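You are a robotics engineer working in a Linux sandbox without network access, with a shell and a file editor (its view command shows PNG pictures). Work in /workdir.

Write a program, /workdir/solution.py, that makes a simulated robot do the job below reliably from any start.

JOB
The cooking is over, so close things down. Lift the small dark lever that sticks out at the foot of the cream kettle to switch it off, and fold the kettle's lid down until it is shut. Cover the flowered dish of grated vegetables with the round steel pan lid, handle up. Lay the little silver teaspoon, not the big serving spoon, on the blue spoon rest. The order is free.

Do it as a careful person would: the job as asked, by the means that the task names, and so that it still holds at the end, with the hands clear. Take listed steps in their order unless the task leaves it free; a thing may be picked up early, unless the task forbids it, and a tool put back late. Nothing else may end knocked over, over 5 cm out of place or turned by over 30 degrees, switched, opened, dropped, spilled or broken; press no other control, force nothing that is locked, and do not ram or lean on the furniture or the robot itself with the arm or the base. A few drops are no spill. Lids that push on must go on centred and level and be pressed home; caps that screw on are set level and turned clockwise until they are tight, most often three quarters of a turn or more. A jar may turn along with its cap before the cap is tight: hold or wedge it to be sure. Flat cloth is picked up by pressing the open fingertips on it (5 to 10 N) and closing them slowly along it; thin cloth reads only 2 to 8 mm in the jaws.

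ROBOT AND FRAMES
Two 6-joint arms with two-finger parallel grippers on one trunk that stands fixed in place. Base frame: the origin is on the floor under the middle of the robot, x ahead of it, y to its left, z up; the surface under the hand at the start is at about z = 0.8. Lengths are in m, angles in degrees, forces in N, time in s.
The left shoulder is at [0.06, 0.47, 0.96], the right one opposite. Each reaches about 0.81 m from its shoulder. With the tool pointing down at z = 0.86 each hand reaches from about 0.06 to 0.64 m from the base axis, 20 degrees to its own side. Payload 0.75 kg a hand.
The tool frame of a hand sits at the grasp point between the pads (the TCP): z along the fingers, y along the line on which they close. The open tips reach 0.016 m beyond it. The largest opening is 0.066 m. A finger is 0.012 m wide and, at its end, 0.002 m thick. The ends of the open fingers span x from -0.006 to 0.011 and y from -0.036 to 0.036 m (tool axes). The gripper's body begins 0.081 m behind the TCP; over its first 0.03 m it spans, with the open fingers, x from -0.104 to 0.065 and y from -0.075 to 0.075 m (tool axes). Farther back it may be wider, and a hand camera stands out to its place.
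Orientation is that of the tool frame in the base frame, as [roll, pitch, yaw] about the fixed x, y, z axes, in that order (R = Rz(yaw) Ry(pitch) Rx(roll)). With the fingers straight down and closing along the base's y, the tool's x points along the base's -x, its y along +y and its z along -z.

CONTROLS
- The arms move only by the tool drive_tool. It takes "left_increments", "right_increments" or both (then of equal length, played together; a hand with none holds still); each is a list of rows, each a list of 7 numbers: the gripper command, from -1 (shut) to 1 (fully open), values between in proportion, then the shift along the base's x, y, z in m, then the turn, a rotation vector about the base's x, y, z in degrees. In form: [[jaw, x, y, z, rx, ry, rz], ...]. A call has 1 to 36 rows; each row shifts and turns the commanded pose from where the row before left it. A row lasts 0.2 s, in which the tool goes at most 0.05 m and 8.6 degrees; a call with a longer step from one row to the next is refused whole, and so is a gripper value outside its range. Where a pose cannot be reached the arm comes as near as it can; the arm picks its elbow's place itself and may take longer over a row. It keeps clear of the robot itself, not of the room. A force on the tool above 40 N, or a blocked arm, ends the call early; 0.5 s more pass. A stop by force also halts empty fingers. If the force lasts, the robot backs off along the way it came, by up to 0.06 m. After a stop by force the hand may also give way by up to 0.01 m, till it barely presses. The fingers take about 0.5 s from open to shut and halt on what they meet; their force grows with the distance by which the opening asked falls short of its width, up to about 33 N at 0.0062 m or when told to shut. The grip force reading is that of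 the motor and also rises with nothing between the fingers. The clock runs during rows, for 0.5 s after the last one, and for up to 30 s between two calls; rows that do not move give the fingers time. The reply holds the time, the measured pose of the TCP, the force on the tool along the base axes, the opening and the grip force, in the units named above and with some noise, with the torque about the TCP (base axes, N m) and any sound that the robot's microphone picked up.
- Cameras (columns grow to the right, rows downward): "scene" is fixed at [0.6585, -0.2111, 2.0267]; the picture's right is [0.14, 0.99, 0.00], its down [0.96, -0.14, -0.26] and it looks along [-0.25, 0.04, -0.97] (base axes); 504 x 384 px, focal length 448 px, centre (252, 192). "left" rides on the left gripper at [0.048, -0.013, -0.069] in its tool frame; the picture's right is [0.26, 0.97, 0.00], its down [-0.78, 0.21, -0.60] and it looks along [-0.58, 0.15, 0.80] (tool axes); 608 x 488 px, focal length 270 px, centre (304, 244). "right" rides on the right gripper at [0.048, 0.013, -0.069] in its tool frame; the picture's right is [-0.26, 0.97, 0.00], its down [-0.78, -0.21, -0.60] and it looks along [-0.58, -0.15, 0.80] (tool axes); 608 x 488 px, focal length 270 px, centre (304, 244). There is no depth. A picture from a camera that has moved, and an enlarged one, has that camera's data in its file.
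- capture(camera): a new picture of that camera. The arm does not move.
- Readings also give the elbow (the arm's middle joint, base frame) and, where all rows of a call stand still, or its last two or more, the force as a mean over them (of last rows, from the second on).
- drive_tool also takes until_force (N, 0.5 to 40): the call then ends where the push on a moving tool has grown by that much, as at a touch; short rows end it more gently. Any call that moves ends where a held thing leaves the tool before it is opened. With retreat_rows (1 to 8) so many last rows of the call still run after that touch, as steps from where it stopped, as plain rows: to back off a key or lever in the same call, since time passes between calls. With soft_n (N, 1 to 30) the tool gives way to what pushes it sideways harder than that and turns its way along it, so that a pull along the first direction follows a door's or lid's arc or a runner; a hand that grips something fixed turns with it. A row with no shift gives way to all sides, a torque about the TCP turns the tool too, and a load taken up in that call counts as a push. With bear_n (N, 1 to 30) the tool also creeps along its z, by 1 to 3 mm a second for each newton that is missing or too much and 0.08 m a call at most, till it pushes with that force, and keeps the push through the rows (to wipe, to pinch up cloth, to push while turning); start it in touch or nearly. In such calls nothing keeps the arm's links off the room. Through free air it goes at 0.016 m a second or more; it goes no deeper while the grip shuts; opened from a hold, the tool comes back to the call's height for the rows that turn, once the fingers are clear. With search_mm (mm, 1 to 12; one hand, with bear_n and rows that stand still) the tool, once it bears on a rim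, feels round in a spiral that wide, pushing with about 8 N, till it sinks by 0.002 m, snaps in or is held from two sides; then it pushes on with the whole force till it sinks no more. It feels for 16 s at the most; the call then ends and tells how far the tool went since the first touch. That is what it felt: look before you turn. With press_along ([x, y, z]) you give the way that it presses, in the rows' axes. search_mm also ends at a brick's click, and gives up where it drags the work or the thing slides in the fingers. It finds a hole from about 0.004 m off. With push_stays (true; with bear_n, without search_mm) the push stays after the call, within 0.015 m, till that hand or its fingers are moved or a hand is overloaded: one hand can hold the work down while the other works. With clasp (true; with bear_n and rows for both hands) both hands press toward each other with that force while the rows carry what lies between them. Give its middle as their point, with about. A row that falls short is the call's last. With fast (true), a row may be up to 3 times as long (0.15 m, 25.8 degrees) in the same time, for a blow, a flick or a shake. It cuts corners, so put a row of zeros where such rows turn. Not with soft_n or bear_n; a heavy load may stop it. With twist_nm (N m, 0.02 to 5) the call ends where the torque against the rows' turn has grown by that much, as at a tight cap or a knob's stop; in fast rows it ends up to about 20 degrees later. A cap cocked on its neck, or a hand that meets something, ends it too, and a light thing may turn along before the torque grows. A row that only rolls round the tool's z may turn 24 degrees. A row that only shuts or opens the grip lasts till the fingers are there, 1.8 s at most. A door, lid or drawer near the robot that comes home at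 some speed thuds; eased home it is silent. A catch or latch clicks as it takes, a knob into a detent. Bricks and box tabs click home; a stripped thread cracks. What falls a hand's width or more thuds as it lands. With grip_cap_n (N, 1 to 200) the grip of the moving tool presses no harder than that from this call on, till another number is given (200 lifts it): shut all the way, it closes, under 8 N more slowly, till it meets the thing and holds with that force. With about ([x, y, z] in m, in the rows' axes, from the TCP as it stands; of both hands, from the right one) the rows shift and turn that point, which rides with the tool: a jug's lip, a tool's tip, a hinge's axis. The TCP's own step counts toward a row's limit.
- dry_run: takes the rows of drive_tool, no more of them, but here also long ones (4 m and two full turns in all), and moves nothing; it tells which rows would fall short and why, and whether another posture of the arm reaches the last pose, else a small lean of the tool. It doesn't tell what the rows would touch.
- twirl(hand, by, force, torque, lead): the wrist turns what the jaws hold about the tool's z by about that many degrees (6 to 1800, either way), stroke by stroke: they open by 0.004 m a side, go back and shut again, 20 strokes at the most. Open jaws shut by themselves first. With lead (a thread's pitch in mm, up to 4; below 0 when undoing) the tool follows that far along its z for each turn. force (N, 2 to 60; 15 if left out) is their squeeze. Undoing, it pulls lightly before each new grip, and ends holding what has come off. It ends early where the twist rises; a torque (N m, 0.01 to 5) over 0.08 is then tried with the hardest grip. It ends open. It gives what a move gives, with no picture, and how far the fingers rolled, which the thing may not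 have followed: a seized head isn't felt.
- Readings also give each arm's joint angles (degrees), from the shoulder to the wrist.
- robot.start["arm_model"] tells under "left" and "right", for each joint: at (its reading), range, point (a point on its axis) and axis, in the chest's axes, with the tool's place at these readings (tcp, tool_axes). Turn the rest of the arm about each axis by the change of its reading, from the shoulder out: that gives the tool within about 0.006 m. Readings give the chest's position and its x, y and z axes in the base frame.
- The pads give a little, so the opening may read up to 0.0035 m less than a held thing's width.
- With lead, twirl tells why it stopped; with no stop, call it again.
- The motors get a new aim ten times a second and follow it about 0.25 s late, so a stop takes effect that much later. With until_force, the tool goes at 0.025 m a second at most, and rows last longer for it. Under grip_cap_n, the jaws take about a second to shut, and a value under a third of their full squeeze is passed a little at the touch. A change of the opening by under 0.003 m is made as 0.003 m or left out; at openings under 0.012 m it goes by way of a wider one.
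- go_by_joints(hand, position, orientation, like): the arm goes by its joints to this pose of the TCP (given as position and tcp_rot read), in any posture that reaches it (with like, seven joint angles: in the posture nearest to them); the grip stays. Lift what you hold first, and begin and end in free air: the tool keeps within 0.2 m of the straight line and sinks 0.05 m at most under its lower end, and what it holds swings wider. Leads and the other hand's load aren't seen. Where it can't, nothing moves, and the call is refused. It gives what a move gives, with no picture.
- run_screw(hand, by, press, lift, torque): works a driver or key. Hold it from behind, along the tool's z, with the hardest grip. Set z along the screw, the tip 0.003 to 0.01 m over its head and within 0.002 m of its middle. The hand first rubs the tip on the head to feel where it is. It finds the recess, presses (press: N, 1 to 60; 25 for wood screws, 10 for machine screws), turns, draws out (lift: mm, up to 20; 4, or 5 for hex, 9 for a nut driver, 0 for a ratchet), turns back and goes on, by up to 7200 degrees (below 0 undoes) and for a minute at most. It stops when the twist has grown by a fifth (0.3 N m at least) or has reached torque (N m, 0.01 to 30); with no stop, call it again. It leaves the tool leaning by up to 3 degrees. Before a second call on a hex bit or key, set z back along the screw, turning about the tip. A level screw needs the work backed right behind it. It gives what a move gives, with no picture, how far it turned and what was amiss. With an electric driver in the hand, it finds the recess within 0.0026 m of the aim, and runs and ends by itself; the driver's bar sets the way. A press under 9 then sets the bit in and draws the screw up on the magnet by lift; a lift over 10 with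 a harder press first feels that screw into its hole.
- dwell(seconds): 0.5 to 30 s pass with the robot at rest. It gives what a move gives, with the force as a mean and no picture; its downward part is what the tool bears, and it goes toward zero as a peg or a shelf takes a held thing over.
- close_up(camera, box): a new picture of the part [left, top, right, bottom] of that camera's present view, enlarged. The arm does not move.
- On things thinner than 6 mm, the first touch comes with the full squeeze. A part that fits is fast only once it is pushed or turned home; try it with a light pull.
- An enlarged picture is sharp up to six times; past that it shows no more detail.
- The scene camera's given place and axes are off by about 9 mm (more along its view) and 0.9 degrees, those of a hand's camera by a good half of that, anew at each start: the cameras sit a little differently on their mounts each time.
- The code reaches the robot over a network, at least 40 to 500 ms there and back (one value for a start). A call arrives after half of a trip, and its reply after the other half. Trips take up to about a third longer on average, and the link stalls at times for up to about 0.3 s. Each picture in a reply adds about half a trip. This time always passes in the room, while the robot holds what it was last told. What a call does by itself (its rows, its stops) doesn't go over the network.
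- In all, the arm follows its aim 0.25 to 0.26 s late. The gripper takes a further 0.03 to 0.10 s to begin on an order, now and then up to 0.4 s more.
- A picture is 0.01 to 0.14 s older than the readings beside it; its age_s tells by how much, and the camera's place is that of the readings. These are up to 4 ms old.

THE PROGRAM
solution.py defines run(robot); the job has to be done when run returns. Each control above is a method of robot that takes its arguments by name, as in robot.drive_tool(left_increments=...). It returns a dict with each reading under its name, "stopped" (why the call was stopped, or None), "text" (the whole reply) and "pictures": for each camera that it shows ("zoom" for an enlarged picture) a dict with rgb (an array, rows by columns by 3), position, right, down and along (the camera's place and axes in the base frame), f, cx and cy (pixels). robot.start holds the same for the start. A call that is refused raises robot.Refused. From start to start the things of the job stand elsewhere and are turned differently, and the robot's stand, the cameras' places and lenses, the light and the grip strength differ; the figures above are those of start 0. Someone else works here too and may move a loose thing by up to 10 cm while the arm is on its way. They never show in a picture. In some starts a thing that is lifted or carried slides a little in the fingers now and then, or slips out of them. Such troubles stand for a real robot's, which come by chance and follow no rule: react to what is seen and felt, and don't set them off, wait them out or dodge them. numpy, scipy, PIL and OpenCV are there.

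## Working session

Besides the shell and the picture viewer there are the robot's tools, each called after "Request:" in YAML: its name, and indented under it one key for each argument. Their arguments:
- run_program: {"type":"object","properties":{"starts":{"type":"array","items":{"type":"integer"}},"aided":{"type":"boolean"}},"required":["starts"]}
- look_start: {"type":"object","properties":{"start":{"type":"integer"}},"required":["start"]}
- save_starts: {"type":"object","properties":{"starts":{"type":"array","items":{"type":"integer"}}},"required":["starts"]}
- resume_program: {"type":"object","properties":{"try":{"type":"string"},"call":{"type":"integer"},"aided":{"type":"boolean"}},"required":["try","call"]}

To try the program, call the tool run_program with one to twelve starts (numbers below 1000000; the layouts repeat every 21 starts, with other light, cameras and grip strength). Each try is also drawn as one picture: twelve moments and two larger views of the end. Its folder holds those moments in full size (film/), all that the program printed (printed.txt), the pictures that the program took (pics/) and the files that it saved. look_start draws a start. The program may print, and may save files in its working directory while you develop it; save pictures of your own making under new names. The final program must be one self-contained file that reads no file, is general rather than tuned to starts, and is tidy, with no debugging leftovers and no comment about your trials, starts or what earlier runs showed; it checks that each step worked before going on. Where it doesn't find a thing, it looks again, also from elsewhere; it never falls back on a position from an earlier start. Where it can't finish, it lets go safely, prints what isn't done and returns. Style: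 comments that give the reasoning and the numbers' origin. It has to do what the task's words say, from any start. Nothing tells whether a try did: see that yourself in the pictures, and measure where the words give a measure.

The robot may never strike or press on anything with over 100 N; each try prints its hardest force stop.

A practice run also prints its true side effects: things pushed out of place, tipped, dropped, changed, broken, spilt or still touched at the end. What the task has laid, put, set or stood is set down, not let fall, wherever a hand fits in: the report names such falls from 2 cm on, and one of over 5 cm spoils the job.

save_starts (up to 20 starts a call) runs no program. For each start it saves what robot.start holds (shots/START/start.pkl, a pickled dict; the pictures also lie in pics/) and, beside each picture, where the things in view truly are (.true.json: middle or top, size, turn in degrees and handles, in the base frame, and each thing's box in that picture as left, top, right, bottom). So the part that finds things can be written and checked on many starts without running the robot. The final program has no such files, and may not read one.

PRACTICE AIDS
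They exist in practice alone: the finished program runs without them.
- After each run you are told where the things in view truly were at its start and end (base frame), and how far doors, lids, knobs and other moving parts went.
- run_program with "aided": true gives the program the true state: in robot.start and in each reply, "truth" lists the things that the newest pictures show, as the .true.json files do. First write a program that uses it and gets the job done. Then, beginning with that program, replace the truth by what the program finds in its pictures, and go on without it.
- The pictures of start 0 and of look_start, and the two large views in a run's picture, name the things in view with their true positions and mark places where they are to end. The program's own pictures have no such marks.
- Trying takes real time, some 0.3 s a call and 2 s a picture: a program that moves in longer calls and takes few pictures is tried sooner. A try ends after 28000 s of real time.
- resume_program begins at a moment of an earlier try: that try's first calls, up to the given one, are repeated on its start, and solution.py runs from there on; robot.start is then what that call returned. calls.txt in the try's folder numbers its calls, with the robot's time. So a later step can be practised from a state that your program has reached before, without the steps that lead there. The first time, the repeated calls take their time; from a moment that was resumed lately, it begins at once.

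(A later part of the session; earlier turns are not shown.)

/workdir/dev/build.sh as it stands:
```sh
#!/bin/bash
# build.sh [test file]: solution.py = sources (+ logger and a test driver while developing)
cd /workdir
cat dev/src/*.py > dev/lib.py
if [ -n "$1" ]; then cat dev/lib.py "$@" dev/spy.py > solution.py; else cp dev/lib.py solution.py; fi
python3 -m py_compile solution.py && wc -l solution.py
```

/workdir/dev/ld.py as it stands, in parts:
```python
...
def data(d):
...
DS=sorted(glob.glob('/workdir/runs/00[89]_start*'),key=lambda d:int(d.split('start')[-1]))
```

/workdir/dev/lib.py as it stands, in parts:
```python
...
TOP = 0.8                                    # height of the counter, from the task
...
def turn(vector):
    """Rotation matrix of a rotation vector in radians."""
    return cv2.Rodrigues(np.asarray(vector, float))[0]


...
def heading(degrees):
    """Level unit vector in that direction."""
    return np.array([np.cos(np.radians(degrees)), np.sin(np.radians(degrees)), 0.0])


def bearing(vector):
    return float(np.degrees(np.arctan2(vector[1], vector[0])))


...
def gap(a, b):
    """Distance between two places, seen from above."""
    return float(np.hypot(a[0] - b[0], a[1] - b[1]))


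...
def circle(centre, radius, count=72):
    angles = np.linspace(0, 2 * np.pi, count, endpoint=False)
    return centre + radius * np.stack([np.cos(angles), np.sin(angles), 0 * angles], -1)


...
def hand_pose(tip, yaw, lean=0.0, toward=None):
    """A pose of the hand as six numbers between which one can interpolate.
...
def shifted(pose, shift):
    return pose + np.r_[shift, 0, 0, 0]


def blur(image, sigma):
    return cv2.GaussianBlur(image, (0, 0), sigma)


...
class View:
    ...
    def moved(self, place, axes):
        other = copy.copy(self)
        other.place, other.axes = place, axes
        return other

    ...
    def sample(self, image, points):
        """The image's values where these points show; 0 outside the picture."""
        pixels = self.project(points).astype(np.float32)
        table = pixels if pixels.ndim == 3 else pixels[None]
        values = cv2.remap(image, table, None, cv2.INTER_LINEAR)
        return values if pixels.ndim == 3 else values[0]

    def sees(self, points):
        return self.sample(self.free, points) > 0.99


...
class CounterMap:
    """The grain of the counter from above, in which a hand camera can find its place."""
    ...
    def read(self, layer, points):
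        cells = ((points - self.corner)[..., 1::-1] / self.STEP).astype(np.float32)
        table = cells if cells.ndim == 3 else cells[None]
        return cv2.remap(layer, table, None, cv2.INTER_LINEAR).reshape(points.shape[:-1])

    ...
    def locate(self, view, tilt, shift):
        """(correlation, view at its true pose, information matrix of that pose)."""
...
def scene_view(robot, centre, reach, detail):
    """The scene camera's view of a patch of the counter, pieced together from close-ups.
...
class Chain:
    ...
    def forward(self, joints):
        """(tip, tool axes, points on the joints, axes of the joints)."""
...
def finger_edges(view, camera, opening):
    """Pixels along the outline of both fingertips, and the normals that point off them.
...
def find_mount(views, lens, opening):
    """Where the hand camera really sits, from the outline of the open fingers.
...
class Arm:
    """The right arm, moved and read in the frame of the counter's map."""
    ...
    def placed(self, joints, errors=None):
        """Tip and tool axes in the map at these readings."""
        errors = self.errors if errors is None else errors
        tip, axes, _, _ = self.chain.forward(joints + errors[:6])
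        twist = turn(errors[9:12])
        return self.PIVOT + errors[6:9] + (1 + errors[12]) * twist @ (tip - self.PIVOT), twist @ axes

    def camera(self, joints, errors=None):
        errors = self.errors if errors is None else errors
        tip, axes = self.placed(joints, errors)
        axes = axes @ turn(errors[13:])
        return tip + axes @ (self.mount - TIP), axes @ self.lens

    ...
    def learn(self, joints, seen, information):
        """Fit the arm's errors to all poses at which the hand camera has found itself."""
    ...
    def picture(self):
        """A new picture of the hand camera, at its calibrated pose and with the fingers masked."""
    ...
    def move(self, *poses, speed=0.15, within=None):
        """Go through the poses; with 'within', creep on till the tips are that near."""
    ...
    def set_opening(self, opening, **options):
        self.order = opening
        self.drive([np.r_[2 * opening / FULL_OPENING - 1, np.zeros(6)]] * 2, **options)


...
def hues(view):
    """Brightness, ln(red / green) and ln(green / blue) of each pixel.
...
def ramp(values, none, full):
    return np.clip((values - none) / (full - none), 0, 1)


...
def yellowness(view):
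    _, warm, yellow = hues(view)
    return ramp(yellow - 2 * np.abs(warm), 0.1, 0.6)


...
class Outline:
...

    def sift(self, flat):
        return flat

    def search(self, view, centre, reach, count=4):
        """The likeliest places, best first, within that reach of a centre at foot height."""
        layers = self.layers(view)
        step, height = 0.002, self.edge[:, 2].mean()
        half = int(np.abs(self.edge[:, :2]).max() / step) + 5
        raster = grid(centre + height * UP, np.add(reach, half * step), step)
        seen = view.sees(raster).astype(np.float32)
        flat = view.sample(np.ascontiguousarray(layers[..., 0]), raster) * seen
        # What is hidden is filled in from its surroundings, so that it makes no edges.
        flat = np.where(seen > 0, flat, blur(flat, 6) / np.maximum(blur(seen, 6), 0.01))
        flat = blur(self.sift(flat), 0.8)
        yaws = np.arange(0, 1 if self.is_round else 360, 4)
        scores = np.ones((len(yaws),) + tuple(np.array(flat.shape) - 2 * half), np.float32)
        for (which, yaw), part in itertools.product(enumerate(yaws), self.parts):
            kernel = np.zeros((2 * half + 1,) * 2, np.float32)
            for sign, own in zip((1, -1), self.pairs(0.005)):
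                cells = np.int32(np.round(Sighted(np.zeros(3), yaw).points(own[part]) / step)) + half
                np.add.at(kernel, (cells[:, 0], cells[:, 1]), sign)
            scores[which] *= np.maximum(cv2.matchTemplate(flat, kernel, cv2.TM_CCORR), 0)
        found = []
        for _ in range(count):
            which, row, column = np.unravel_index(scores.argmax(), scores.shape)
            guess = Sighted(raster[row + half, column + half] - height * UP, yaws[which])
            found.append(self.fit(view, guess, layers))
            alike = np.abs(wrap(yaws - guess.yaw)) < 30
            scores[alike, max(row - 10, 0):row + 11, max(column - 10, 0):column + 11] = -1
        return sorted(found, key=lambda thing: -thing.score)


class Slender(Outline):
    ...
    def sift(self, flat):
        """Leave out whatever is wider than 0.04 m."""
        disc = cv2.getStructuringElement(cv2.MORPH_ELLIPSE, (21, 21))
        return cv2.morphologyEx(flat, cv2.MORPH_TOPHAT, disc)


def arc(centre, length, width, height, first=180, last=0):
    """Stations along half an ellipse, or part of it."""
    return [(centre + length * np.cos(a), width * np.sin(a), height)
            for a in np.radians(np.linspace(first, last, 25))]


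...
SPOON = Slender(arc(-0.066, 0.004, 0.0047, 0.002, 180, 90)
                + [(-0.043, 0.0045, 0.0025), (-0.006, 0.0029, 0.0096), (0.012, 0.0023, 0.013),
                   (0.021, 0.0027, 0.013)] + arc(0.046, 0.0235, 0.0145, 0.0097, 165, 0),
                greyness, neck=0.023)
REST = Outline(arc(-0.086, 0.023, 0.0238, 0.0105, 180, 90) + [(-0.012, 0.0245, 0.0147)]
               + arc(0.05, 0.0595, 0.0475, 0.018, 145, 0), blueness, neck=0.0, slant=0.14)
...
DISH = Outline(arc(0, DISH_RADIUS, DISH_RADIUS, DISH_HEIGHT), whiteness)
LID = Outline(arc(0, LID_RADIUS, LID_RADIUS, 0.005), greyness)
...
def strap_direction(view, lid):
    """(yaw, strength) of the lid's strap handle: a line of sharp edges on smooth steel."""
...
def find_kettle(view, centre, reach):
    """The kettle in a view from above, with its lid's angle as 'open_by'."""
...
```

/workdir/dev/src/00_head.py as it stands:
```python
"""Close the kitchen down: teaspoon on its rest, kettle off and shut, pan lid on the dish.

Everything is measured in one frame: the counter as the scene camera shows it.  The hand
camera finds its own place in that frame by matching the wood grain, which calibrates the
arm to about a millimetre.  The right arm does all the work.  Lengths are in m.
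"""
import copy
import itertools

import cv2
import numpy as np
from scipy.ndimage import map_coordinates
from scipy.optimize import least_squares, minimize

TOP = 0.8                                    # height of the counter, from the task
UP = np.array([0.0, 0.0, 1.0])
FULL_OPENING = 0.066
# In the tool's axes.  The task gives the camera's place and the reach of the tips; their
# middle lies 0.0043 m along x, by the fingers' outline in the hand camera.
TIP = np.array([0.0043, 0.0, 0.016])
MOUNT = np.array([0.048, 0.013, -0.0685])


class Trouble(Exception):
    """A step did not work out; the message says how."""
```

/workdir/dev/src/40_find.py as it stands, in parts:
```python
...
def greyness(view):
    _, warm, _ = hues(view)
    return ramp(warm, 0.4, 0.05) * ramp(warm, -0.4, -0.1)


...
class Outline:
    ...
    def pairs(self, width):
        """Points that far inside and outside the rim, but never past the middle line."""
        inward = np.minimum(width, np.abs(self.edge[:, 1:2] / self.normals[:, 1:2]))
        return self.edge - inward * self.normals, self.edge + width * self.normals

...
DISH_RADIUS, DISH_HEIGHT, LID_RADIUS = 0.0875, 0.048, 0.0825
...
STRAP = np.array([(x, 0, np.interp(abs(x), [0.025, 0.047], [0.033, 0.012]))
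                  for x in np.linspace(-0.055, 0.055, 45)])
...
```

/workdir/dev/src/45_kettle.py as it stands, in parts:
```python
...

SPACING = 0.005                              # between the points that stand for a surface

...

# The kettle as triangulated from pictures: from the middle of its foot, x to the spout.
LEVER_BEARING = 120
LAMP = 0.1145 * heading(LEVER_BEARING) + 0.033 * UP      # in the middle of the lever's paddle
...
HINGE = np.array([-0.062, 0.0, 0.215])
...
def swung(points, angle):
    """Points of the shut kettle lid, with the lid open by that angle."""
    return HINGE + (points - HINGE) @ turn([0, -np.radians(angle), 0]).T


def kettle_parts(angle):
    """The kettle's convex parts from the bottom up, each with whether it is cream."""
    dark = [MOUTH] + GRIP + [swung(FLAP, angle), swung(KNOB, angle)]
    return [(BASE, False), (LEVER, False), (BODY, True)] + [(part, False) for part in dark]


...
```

View /workdir/tmp/m.png

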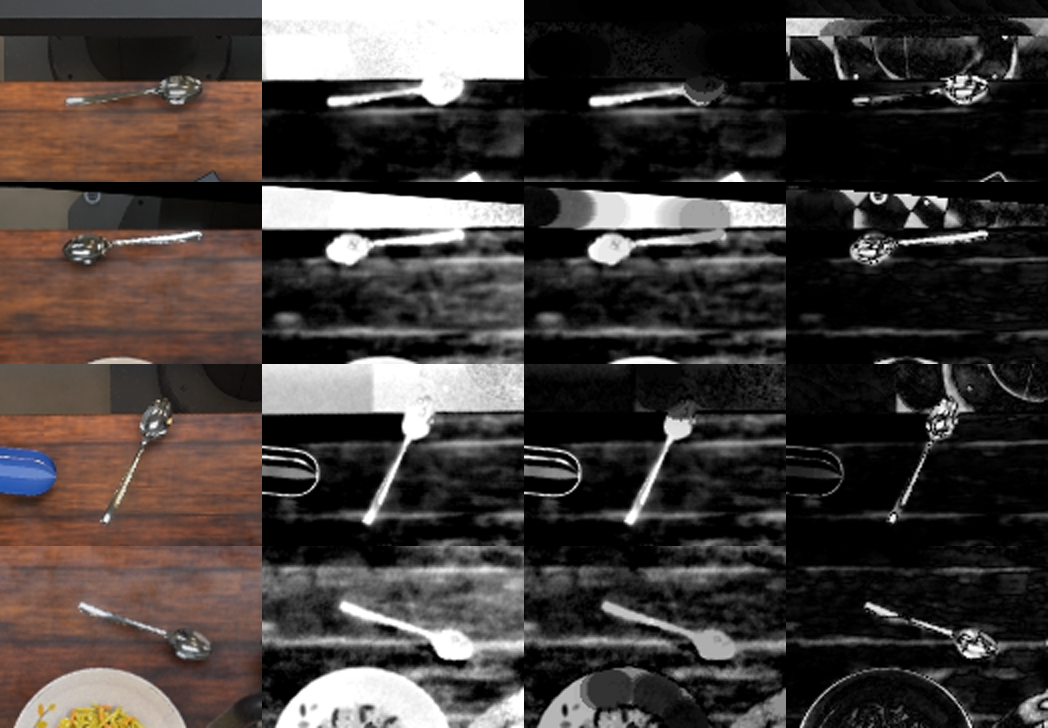

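```bash
cd /workdir; python3 - <<'E'
p='dev/src/40_find.py'; s=open(p).read()
old=s[s.index("        seen = view.sees(raster)"):s.index("        yaws = np.arange(0, 1 if")]
s=s.replace(old,'''        seen = view.sees(raster).astype(np.float32)
        flat = self.sift(view.sample(layers, raster).reshape(seen.shape + (-1,))) * seen
        # What is hidden is filled in from its surroundings, so that it makes no edges.
        flat = blur(np.where(seen > 0, flat, blur(flat, 6) / np.maximum(blur(seen, 6), 0.01)), 0.8)
''')
s=s.replace("    def sift(self, flat):\n        return flat\n","    def sift(self, flat):\n        return flat[..., 0]\n")
old=s[s.index('        """Leave out whatever is wider'):s.index("def arc(")]
s=s.replace(old,'''        """Grey that is narrower than 0.04 m, and grey that glitters."""
        grey, light = flat[..., 0].copy(), flat[..., 3].copy()
        disc = cv2.getStructuringElement(cv2.MORPH_ELLIPSE, (21, 21))
        glitter = np.tanh(5 * blur(np.abs(light - cv2.medianBlur(light, 5)), 1.2))
        return cv2.morphologyEx(grey, cv2.MORPH_TOPHAT, disc) + 2 * grey * glitter


''')
s+='''def share(view, measure, thing, radius, own_centre):
    """Mean of a measure over what is in view of a level disc on a thing."""
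    points = thing.points(np.vstack([circle(np.array(own_centre), radius * r, 30) for r in (0.3, 0.6, 0.9)]))
    seen = view.sees(points)
    return float(np.sum(view.sample(measure, points) * seen) / max(seen.sum(), 10))


def best_of(things, least):
    """The thing with the best score, or None if that is under the least that will do."""
    best = max(things, key=lambda thing: thing.score)
    return best if best.score >= least else None


def find_spoon(view, centre, reach):
    """A spoon scores 0.6 or more; other thin grey things 0.3, as they have no glittering bowl."""
    light = np.log(hues(view)[0])
    found = SPOON.search(view, centre, reach, 6)
    for spoon in found:
        mean = share(view, light, spoon, 0.011, (0.046, 0, 0.007))
        glitter = share(view, np.abs(light - mean), spoon, 0.011, (0.046, 0, 0.007))
        spoon.score *= ramp(glitter, 0.05, 0.25)
    return best_of(found, 0.45)


def find_rest(view, centre, reach):
    return best_of(REST.search(view, centre, reach, 2), 0.55)


def find_dish(view, centre, reach):
    """Of the white dishes, the one with the yellow shreds in it."""
    found, yellow = DISH.search(view, centre, reach), yellowness(view)
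    for dish in found:
        dish.score *= ramp(share(view, yellow, dish, 0.04, (0, 0, 0.025)), 0.1, 0.5)
    return best_of(found, 0.55)


def find_lid(view, centre, reach):
    """The steel disc with a strap across it; its yaw is that of the strap."""
    found = LID.search(view, centre, reach, 3)
    for lid in found:
        lid.yaw, strength = strap_direction(view, lid)
        lid.score *= ramp(strength, 0.05, 0.22)
    return best_of(found, 0.4)


'''
open(p,'w').write(s)
E
dev/build.sh dev/t_data.py
cat > tmp/a.py <<'E'
import sys; sys.path.insert(0,'dev')
from ld import *
import lib
def bo(things,least):
    things=sorted(things,key=lambda t:-t.score); b=things[0]; b.second=max([t.score for t in things if gap(t.place,b.place)>.02]+[0]); return b
lib.best_of=bo
C=np.array([.52,-.22,TOP]); res={}; ims=[]
for d in DS:
    D=data(d); v=D['survey']; T=D['truth0']; s=d[-7:]
    for n,fn in (('teaspoon',find_spoon),('spoon rest',find_rest),('flowered bowl',find_dish),('steel pan lid',find_lid)):
        t=time.time(); f=fn(v,C,(.34,.5)); c=np.array(T[n]['centre'])
        res[d,n]=f
        s+=' | %s %.1fs %.2f/%.2f %4.0f %4.0f'%(n[:5],time.time()-t,f.score,f.second,*((f.place-c)[:2]*1e3))
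    K=res[d,'kettle']=find_kettle(v,C,(.32,.5)); print(s,'K %.2f %.0f'%(K.score,K.yaw),((K.place-T['kettle lid']['pivot']-[0,.062,0])[:2]*1e3).round())
pickle.dump(res,open('tmp/res.pkl','wb'))
E
python3 tmp/a.py
```

```text
1019 solution.py
_start0 | teasp 1.4s 0.68/0.33   -2    9 | spoon 1.0s 0.82/0.00    0    6 | flowe 0.3s 1.00/0.00    0   10 | steel 0.4s 0.58/0.10    2   10 K 0.81 91 [-1. 13.]
_start1 | teasp 1.6s 0.71/0.40    2    6 | spoon 1.2s 0.90/0.00   -1    8 | flowe 0.3s 0.99/0.00    0    5 | steel 0.4s 0.57/0.04   -2    4 K 0.64 90 [-0.  4.]
_start3 | teasp 1.7s 0.67/0.52    2    8 | spoon 1.2s 0.88/0.00    4    8 | flowe 0.4s 0.99/0.00    3    8 | steel 0.4s 0.63/0.30    4    9 K 0.83 91 [ 2. 11.]
_start5 | teasp 1.3s 0.75/0.53  -30    2 | spoon 1.0s 0.87/0.00  -30    2 | flowe 0.2s 0.98/0.00  -29    1 | steel 0.3s 0.66/0.11  -30    2 K 0.82 92 [-30.   3.]
_start7 | teasp 1.3s 0.64/0.37   -8   15 | spoon 1.0s 0.75/0.00   -9   13 | flowe 0.3s 0.99/0.00   -7   12 | steel 0.3s 0.69/0.00   -5   10 K 0.90 90 [-6. 17.]
_start8 | teasp 1.3s 0.70/0.43  -12   12 | spoon 1.0s 0.76/0.00   -8    8 | flowe 0.2s 1.00/0.00   -9   11 | steel 0.3s 0.62/0.01   -7   12 K 0.66 90 [-9. 16.]
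_start9 | teasp 1.4s 0.70/0.47    4    3 | spoon 1.0s 0.90/0.00    3    5 | flowe 0.2s 1.00/0.18    2    4 | steel 0.4s 0.63/0.05   -0    4 K 0.54 90 [0. 3.]
start11 | teasp 1.3s 0.64/0.33    6    5 | spoon 1.0s 0.90/0.00    9    5 | flowe 0.3s 1.00/0.00    6    6 | steel 0.4s 0.63/0.34    5    8 K 0.62 90 [3. 6.]
start18 | teasp 1.2s 0.67/0.54  -13    2 | spoon 0.9s 0.86/0.00  -15    3 | flowe 0.2s 1.00/0.00  -13    0 | steel 0.3s 0.67/0.32  -15   -1 K 0.81 92 [-13.   2.]
start19 | teasp 1.6s 0.66/0.41  -11    8 | spoon 1.2s 0.85/0.00   -5    6 | flowe 0.3s 1.00/0.00   -8    9 | steel 0.4s 0.62/0.00   -7   13 K 0.75 91 [-13.  13.]
```

```bash
cd /workdir; python3 - <<'E'
p='dev/src/00_head.py'; s=open(p).read()
s=s.replace("from scipy.optimize import least_squares, minimize\n","from scipy.optimize import least_squares, minimize\nfrom scipy.spatial import cKDTree\n"); open(p,'w').write(s)
p='dev/src/45_kettle.py'; s=open(p).read()
a=s.index("SPACING ="); b=s.index("# The kettle as")
open('dev/src/42_solid.py','w').write('''# ---------------------------------------------------------------- solids, as points on their surface

def lathe(*profile, spacing=0.005):
    """A round body with this profile of (radius, height)."""
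    rings = []
    for a, b in zip(np.array(profile), np.array(profile)[1:]):
        for radius, z in np.linspace(a, b, int(np.linalg.norm(b - a) / spacing) + 2):
            rings.append(circle(z * UP, radius, int(2 * np.pi * radius / spacing) + 1))
    return np.vstack(rings)


def rod(a, b, radius):
    """A rod with round ends."""
    way = np.subtract(b, a)
    length = np.linalg.norm(way)
    tube = lathe((0, -radius), (0.7 * radius, -0.7 * radius), (radius, 0), (radius, length),
                 (0.7 * radius, length + 0.7 * radius), (0, length + radius))
    tilt = np.arccos(way[2] / length) * heading(bearing(way) + 90)
    return a + tube @ turn(tilt).T


def block(low, high, spacing=0.005):
    lines = [np.linspace(a, b, int((b - a) / spacing) + 2) for a, b in zip(low, high)]
    points = np.array(list(itertools.product(*lines)))
    return points[np.any((points == low) | (points == high), 1)]


def filled(outline):
    return np.vstack([outline.edge * [1, part, 1] for part in (0, 0.25, 0.5, 0.75, 1)])


SOLIDS = {
    'spoon': SPOON.edge,
    'rest': np.vstack([filled(REST), REST.edge]),
    'dish': lathe((0.045, 0), (DISH_RADIUS, 0.05), (0, 0.05)),
    'lid': np.vstack([lathe((LID_RADIUS, 0), (LID_RADIUS, 0.005), (0, 0.015)), STRAP]),
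}
# The gripper within the task's bounds: the fingers' rail, a camera block on either side of
# it and the motors up to the wrist, in the tool's axes.
GRIPPER = np.vstack([block((-0.035, -0.075, -0.111), (0.035, 0.075, -0.081), 0.012),
                     block((-0.104, -0.027, -0.127), (-0.035, 0.027, -0.081), 0.012),
                     block((0.035, -0.008, -0.111), (0.065, 0.034, -0.064), 0.012),
                     lathe((0.04, -0.111), (0.04, -0.24), (0, -0.245), spacing=0.018)])
FOREARM_RADIUS = 0.045


def hand_solid(opening):
    """The whole hand, from its tips.  The fingers are wedges, as in finger_edges."""
    fingers = [(x, side * (opening / 2 + y), TIP[2] - back)
               for back in np.arange(0, 0.09, 0.006) for side in (-1, 1)
               for x in np.linspace(-0.0006 - 0.36 * back, 0.0092 + 0.203 * back, 3)
               for y in (0, min(0.0024 + 0.43 * back, 0.035))]
    return np.vstack([fingers, GRIPPER]) - TIP


''')
s=s[:a]+s[b:]; open(p,'w').write(s)
p='dev/src/40_find.py'; s=open(p).read()
s=s.replace('''        spoon.score *= ramp(glitter, 0.05, 0.25)
''','''        inside, outside = (view.sample(grey, spoon.points(p)).mean() for p in SPOON.pairs(0.005))
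        spoon.score *= ramp(glitter, 0.05, 0.25) * ramp(inside - outside, 0.05, 0.35)
''').replace('''    light = np.log(hues(view)[0])
    found = SPOON''','''    light, grey = np.log(hues(view)[0]), greyness(view)
    found = SPOON''')
open(p,'w').write(s)
E
cat > dev/src/50_job.py <<'E'
# ---------------------------------------------------------------- the job

# The part of the counter that the right arm can work on, and a pose from which the arm
# hides none of it from the scene camera.
MIDDLE, EXTENT = np.array([0.52, -0.22, TOP]), (0.34, 0.52)
ASIDE = hand_pose([0.2, -0.7, 1.08], -45)
STAND = block((0.13, -0.6, 0.83), (0.17, 0.4, 0.835), 0.01)      # front edge of the robot's table
ROOMY = 0.025                                # clearance that is wanted on the way
FINDERS = {'spoon': find_spoon, 'rest': find_rest, 'dish': find_dish, 'lid': find_lid,
           'kettle': find_kettle}


class Workplace:
    """What is where, and how the hand gets about without touching it."""

    def __init__(self, robot):
        self.robot = robot
        self.arm = Arm(robot)
        self.things = {}
        self.clutter = np.zeros((0, 3))
        self.load = np.zeros((0, 3))          # the carried thing, from the tips in tool axes
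        self.map = None

    # -- keeping clear

    def obstacles(self, *but):
        solids = [STAND, self.clutter]
        for name, thing in self.things.items():
            if name not in but:
                solids.append(thing.points(SOLIDS[name] if name != 'kettle' else
                                           np.vstack([part for part, _ in kettle_parts(thing.open_by)])))
        return cKDTree(np.vstack(solids))

    def clearances(self, route, obstacles, opening=None):
        """For each set of joints, how far hand, load and forearm stay from the obstacles."""
        arm = self.arm
        solid = np.vstack([hand_solid(arm.opening if opening is None else opening), self.load])
        distances = []
        for joints in route:
            tip, axes = arm.placed(joints)
            read_tip, _, points, _ = arm.chain.forward(joints + arm.errors[:6])
            forearm = np.linspace(points[2], points[4], 8) + tip - read_tip
            distances.append(min(obstacles.query(tip + solid @ axes.T, distance_upper_bound=0.04)[0].min(),
                                 obstacles.query(forearm)[0].min() - FOREARM_RADIUS, 0.04))
        return np.array(distances)

    def ways(self, start, goal):
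        """Lists of poses that lead to the goal, the shorter ones first."""
        ways = [[goal]]
        lowest = max(start[2], goal[2])
        for rise, inward in itertools.product((0, 0.04, 0.08, 0.15, 0.25), (0, 0.06, 0.12, 0.2)):
            ends = [shifted(pose, (lowest + rise - pose[2]) * UP) for pose in (start, goal)]
            drawn = [shifted(pose, inward * heading(bearing(self.arm.chain.shoulder - pose[:3])))
                     for pose in ends]
            ways += [[ends[0], (drawn[0] + drawn[1]) / 2, ends[1], goal], [*drawn, goal]]
        return sorted(ways, key=lambda way: np.linalg.norm(np.diff([start] + way, axis=0)[:, :3], axis=1).sum())

    def travel(self, goal, but=(), speed=0.15, within=None):
        """Go to a pose by the shortest way that is roomy, else by the roomiest."""
        arm, obstacles = self.arm, self.obstacles(*but)
        start, best, most = arm.pose, None, -1.0
        for way in self.ways(start, goal):
            way = [b for a, b in zip([start] + way, way) if np.abs(a - b).max() > 1e-4] or [goal]
            route = arm.route([start] + way, 0.075, arm.joints)
            if route is None:
                continue
            room = self.clearances([arm.joints] + route, obstacles)
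            if room.min() > most:
                best, most = way, room.min()
            if most >= min(ROOMY, room[0] - 0.003, room[-1] - 0.003):
                break
        else:
            if most < 0.008:
                raise Trouble('there is no clear way')
        arm.move(*best, speed=speed, within=within)

    # -- looking

    def survey(self):
        """With the arm aside, find all things from above."""
        view = scene_view(self.robot, MIDDLE, EXTENT, 0.0011)
        for name, finder in FINDERS.items():
            self.things[name] = finder(view, MIDDLE, EXTENT)
        self.map = CounterMap([view], MIDDLE, np.add(EXTENT, 0.06))
        return view

    def place_view(self, joints, view):
        """Refine the calibration with a hand camera's view; returns it at its best pose."""
        arm = self.arm
        known = len(arm.sightings)
        match, seen, information = self.map.locate(
            view.moved(*arm.camera(joints)), *((8, 0.07) if known == 0 else (4, 0.03) if known < 3 else (0, 0)))
        # A true match correlates at 0.7 to 0.95, a false one under 0.6.
        if match > 0.7:
            arm.learn(joints, seen, information)
        return view.moved(*arm.camera(joints))

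    def look(self):
        return self.place_view(self.arm.joints, self.arm.picture())

    def calibrate(self):
        """Look at the counter from four unlike postures."""
        arm, shots = self.arm, []
        for pose in (hand_pose([0.33, -0.56, 0.97], 10, 5), hand_pose([0.40, -0.42, 0.94], -70, 20, 0),
                     hand_pose([0.36, -0.42, 0.93], 75, 15, 0), hand_pose([0.30, -0.25, 0.97], 40, 15)):
            self.travel(pose)
            shots.append((arm.joints, arm.picture()))
        arm.mount = find_mount([view for _, view in shots], arm.lens, arm.opening)
        for shot in shots:
            self.place_view(*shot)


E
cat > dev/t_k.py <<'E'
def run(robot):
    w=Workplace(robot); a=w.arm
    a.move(hand_pose([0.27,-0.45,1.1],0),ASIDE,speed=.2); w.survey(); w.calibrate()
    K=w.things['kettle']; lamp=K.points(LAMP); az=K.yaw+LEVER_BEARING-180
    def st(tag,name):
        t=robot.truth[name]; print(tag,'now',t['now'],'tip',((a.tip-(lamp if 'sw' in name else K.points(HINGE)))@turn(np.radians(az if 'sw' in name else K.yaw)*UP)*1e3).round(1),'F',a.reply['right_contact_force'],a.reply['text'].split('sound')[1][:60] if 'sound' in a.reply['text'] else '')
    w.travel(hand_pose(lamp-.05*heading(az)+[0,0,.05],az,40),within=.002); w.look()
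    a.set_opening(.012)
    a.move(hand_pose(lamp-.03*heading(az)+[0,0,-.017],az,52),speed=.06,within=.0015); a.picture()
    a.move(hand_pose(lamp-.002*heading(az)+[0,0,-.02],az,52),speed=.04,within=.0015); a.picture(); st('in','kettle switch')
    for k in range(1,9):
        a.move(hand_pose(lamp-.002*heading(az)+[0,0,-.02+.0025*k],az,52),speed=.02); a.picture(); st(k,'kettle switch')
        if robot.truth['kettle switch']['now']<1: break
    a.move(shifted(a.pose,-.035*heading(az)),hand_pose(lamp-.05*heading(az)+[0,0,.05],az,40),speed=.06); a.set_opening(.066); w.look(); st('out','kettle switch')
    a.set_opening(0.)
    def at(ang,off=0): return hand_pose(K.points(swung(np.array([.035,0,.224+off]),ang)),70,58)
    w.travel(at(82,.045),within=.003); a.picture()
    for ang in (82,70,55,40,25,15,8,4,0,-3):
        a.move(at(ang),speed=.05); a.picture(); robot.capture(camera='scene'); st(ang,'kettle lid')
    a.move(at(0,.04),speed=.05); robot.capture(camera='scene'); st('up','kettle lid')
    a.set_opening(.066)
    w.travel(hand_pose(K.place+[-.14,-.17,.2],50,55)); a.picture()
    w.travel(ASIDE); scene_view(robot,K.place+.1*UP,.12,.0009)
E
dev/build.sh dev/t_k.py; python3 tmp/a.py | cut -c1-50
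```

```text
1137 solution.py
_start0 | teasp 1.5s 0.68/0.33   -2    9 | spoon 1
_start1 | teasp 1.4s 0.71/0.40    2    6 | spoon 1
_start3 | teasp 1.4s 0.67/0.52    2    8 | spoon 0
_start5 | teasp 1.2s 0.75/0.53  -30    2 | spoon 1
_start7 | teasp 1.0s 0.64/0.37   -8   15 | spoon 0
_start8 | teasp 1.0s 0.70/0.43  -12   12 | spoon 0
_start9 | teasp 1.3s 0.70/0.47    4    3 | spoon 1
start11 | teasp 1.3s 0.64/0.33    6    5 | spoon 0
start18 | teasp 1.4s 0.67/0.48  -13    2 | spoon 0
start19 | teasp 1.4s 0.66/0.41  -11    8 | spoon 1
```

Request:
run_program:
  starts: [4]
  aided: true

```text
start 4: the program ran to its end; ended at 103 s after 86 calls; force stops 0; side effects: none; picture: runs/010_start4/film.png
truly, at the start (base frame, m): kettle switch middle [0.344, 0.025, 0.829], turned to 14.0 degrees (shut 0.0, open 14.0); kettle lid middle [0.441, 0.027, 1.072], turned to 81.7 degrees (shut 0.0, open 82.0); steel pan lid middle [0.66, -0.132, 0.817], turned -90.0 degrees; flowered bowl middle [0.46, -0.15, 0.825], turned -90.0 degrees; teaspoon middle [0.25, -0.14, 0.807], turned -102.0 degrees; spoon rest middle [0.388, -0.375, 0.814], turned 78.0 degrees; place mat middle [0.362, 0.605, 0.803], turned -90.0 degrees; kettle middle [0.44, 0.048, 0.914], turned -90.0 degrees
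truly, at the end (base frame, m): kettle switch middle [0.346, 0.031, 0.838], turned to 0.0 degrees (shut 0.0, open 14.0); kettle lid middle [0.445, 0.079, 1.015], turned to -0.0 degrees (shut 0.0, open 82.0); steel pan lid middle [0.66, -0.132, 0.817], turned -90.0 degrees; flowered bowl middle [0.46, -0.15, 0.825], turned -90.0 degrees; teaspoon middle [0.25, -0.14, 0.807], turned -102.0 degrees; spoon rest middle [0.388, -0.375, 0.814], turned 78.0 degrees; place mat middle [0.362, 0.605, 0.803], turned -90.0 degrees
truly, parts that move: kettle switch turns from 0 (shut) to 14 (open) degrees: 14 at the start, 0 to 14 on the way, 0 at the end; kettle lid turns from 0 (shut) to 82 (open) degrees: 81.7 at the start, -0 to 81.9 on the way, -0 at the end; small plate knob turns from 0 (shut) to -250 (open) degrees: -0 at the start, -0 to -0 on the way, -0 at the end
in now 13.8 tip [ -2.2  -0.4 -18.7] F [-3.4, -10.1, 2.0] 
1 now 13.4 tip [ -2.2  -0.5 -18.4] F [-2.8, -9.4, -2.8] 
2 now 13.2 tip [ -2.   -0.3 -17.5] F [3.3, 15.6, -11.3] 
3 now 9.3 tip [ -3.   -0.4 -14. ] F [2.6, 9.6, -11.1] 
4 now 1.9 tip [-1.3  1.5 -7.1] F [-2.1, -4.0, -9.0] 
5 now 0.0 tip [-0.5 -2.1 -7.4] F [3.4, 11.6, -10.9] 
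out now 0.0 tip [-47.8   2.4  54. ] F [-1.4, -7.1, -1.1] 
82 now 81.8 tip [ 4.8  2.8 98. ] F [-12.9, -13.7, -5.9] 
70 now -0.0 tip [24.8 -1.1 94. ] F [-13.7, -15.2, -7.2] 
55 now -0.0 tip [48.4  1.3 83.8] F [-13.2, -16.8, -6.4] 
40 now -0.0 tip [68.6 -0.4 69.8] F [-10.3, -13.8, -3.2] 
25 now -0.0 tip [83.  -0.1 48.7] F [-15.0, -19.2, -6.6] 
15 now -0.0 tip [92.2  0.8 34.8] F [-0.4, -2.2, 3.7] 
8 now -0.0 tip [94.6  1.1 21.8] F [2.1, 1.4, 7.4] 
4 now -0.0 tip [96.9  2.  18. ] F [2.1, 2.2, 8.2] 
0 now -0.0 tip [97.9  2.9 12.8] F [1.1, 3.1, 10.7] 
-3 now -0.0 tip [98.9  2.8  9.5] F [-0.8, 4.2, 11.7] 
up now 9.8 tip [97.5 -2.  33. ] F [-21.9, -23.1, -7.2] 
calls 86 pics 45 cpu 14
```

```bash
cd /workdir && ls dev dev/src runs && wc -l dev/src/* && cat dev/build.sh dev/spy.py dev/ld.py
```

```text
dev:
build.sh
e1.py
e2.py
e3.py
e4.py
explib.py
k0.py
ld.py
lib.py
mont.py
spy.py
src
t_data.py
t_k.py
v0.py

dev/src:
00_head.py
10_geom.py
20_map.py
25_scene.py
30_arm.py
40_find.py
42_solid.py
45_kettle.py
50_job.py

runs:
002_start1
004_start0
005_start0
006_start0
006_start2
006_start3
007_start0
007_start3
008_start0
008_start1
009_start11
009_start18
009_start19
009_start3
009_start5
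009_start7
009_start8
009_start9
010_start4
   28 dev/src/00_head.py
  121 dev/src/10_geom.py
  130 dev/src/20_map.py
   32 dev/src/25_scene.py
  269 dev/src/30_arm.py
  271 dev/src/40_find.py
   55 dev/src/42_solid.py
   69 dev/src/45_kettle.py
  112 dev/src/50_job.py
 1087 total
#!/bin/bash
# build.sh [test file]: solution.py = sources (+ logger and a test driver while developing)
cd /workdir
cat dev/src/*.py > dev/lib.py
if [ -n "$1" ]; then cat dev/lib.py "$@" dev/spy.py > solution.py; else cp dev/lib.py solution.py; fi
python3 -m py_compile solution.py && wc -l solution.py

import pickle as _pk, traceback as _tb, time as _time
LOG={'calls':[],'notes':[]}
def _strip(r):
    r=dict(r)
    if r.get('pictures'): r['pictures']={k:{a:(b if a!='rgb' else cv2.imencode('.png',b)[1]) for a,b in p.items()} for k,p in r['pictures'].items()}
    return r
def mark(tag,**k): LOG['notes'].append((len(LOG['calls']),tag,k))
class Spy:
    def __init__(s,r): s._r=r; s.start=r.start; s.Refused=r.Refused; s.truth={}; s._t(r.start); LOG['start']=_strip(r.start)
    def _t(s,r):
        for t in r.get('truth') or []: s.truth[t['name']]=t
    def __getattr__(s,n):
        f=getattr(s._r,n)
        def g(**k):
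            try: r=f(**k)
            except s.Refused as e:
                LOG['calls'].append((n,k,{'refused':str(e)})); raise
            s._t(r); LOG['calls'].append((n,k,_strip(r))); return r
        return g
_run=run
def run(robot):
    t=_time.process_time()
    try: _run(Spy(robot))
    except Exception: print(_tb.format_exc()[-1500:])
    print('calls',len(LOG['calls']),'pics',sum(c[0] in('capture','close_up') for c in LOG['calls']),'cpu %.0f'%(_time.process_time()-t))
    _pk.dump(LOG,open('log.pkl','wb'))
import pickle,cv2,glob,sys,time,numpy as np
sys.path.insert(0,'/workdir/dev')
from lib import *
np.set_printoptions(precision=4,suppress=True,linewidth=200)
def _un(r):
    for p in (r.get('pictures') or {}).values():
        if p['rgb'].ndim<3: p['rgb']=cv2.imdecode(p['rgb'],1)
    return r
def load(d):
    L=pickle.load(open(d+'/log.pkl','rb')); _un(L['start'])
    for c in L['calls']: _un(c[2])
    return L
def pic(r): return list(r['pictures'].values())[0]
def show(ims,cols=4,scale=1,path='/workdir/tmp/m.png'):
    out=[]
    for im in ims:
        im=np.asarray(im,np.float32)
        if im.ndim==2: im=np.dstack([im]*3)
        out.append(cv2.resize(np.clip(im,0,255).astype(np.uint8),None,fx=scale,fy=scale,interpolation=cv2.INTER_AREA if scale<1 else cv2.INTER_CUBIC))
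    h=max(i.shape[0] for i in out); w=max(i.shape[1] for i in out)
    W=np.zeros((h*((len(out)+cols-1)//cols),w*cols,3),np.uint8)
    for k,i in enumerate(out): W[h*(k//cols):h*(k//cols)+i.shape[0],w*(k%cols):w*(k%cols)+i.shape[1]]=i
    cv2.imwrite(path,W[...,::-1])
def dots(im,uv,col=(0,255,0),r=1):
    for u in np.reshape(uv,(-1,2)):
        if np.abs(u).max()<5000: cv2.circle(im,(int(round(u[0]*8)),int(round(u[1]*8))),int(r*8),col,-1,cv2.LINE_AA,3)
def text(im,t,y=16): cv2.putText(im,str(t),(4,y),0,.5,(255,255,0),1,cv2.LINE_AA)
def u8(v): return np.ascontiguousarray(v.rgb.astype(np.uint8))
def asview(d):
    v=View.__new__(View); v.__dict__.update(d); v.rgb=v.rgb.astype(np.float32); v.free=v.free.astype(np.float32); return v
def data(d):
    L=pickle.load(open(d+'/log.pkl','rb')); D={'dir':d,'L':L}
    for n,tag,k in L['notes']:
        if tag=='survey': D['survey']=asview(k['view'])
        if tag=='zoom': D['z '+k['name']]=asview(k['view'])
        if tag=='look': D[k['name']]=asview(k['view']); D['n '+k['name']]=k
        if tag=='end': D.update(k)
    D['truth0']={t['name']:t for t in L['start']['truth']}
    return D
DS=sorted(glob.glob('/workdir/runs/00[89]_start*'),key=lambda d:int(d.split('start')[-1]))
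```

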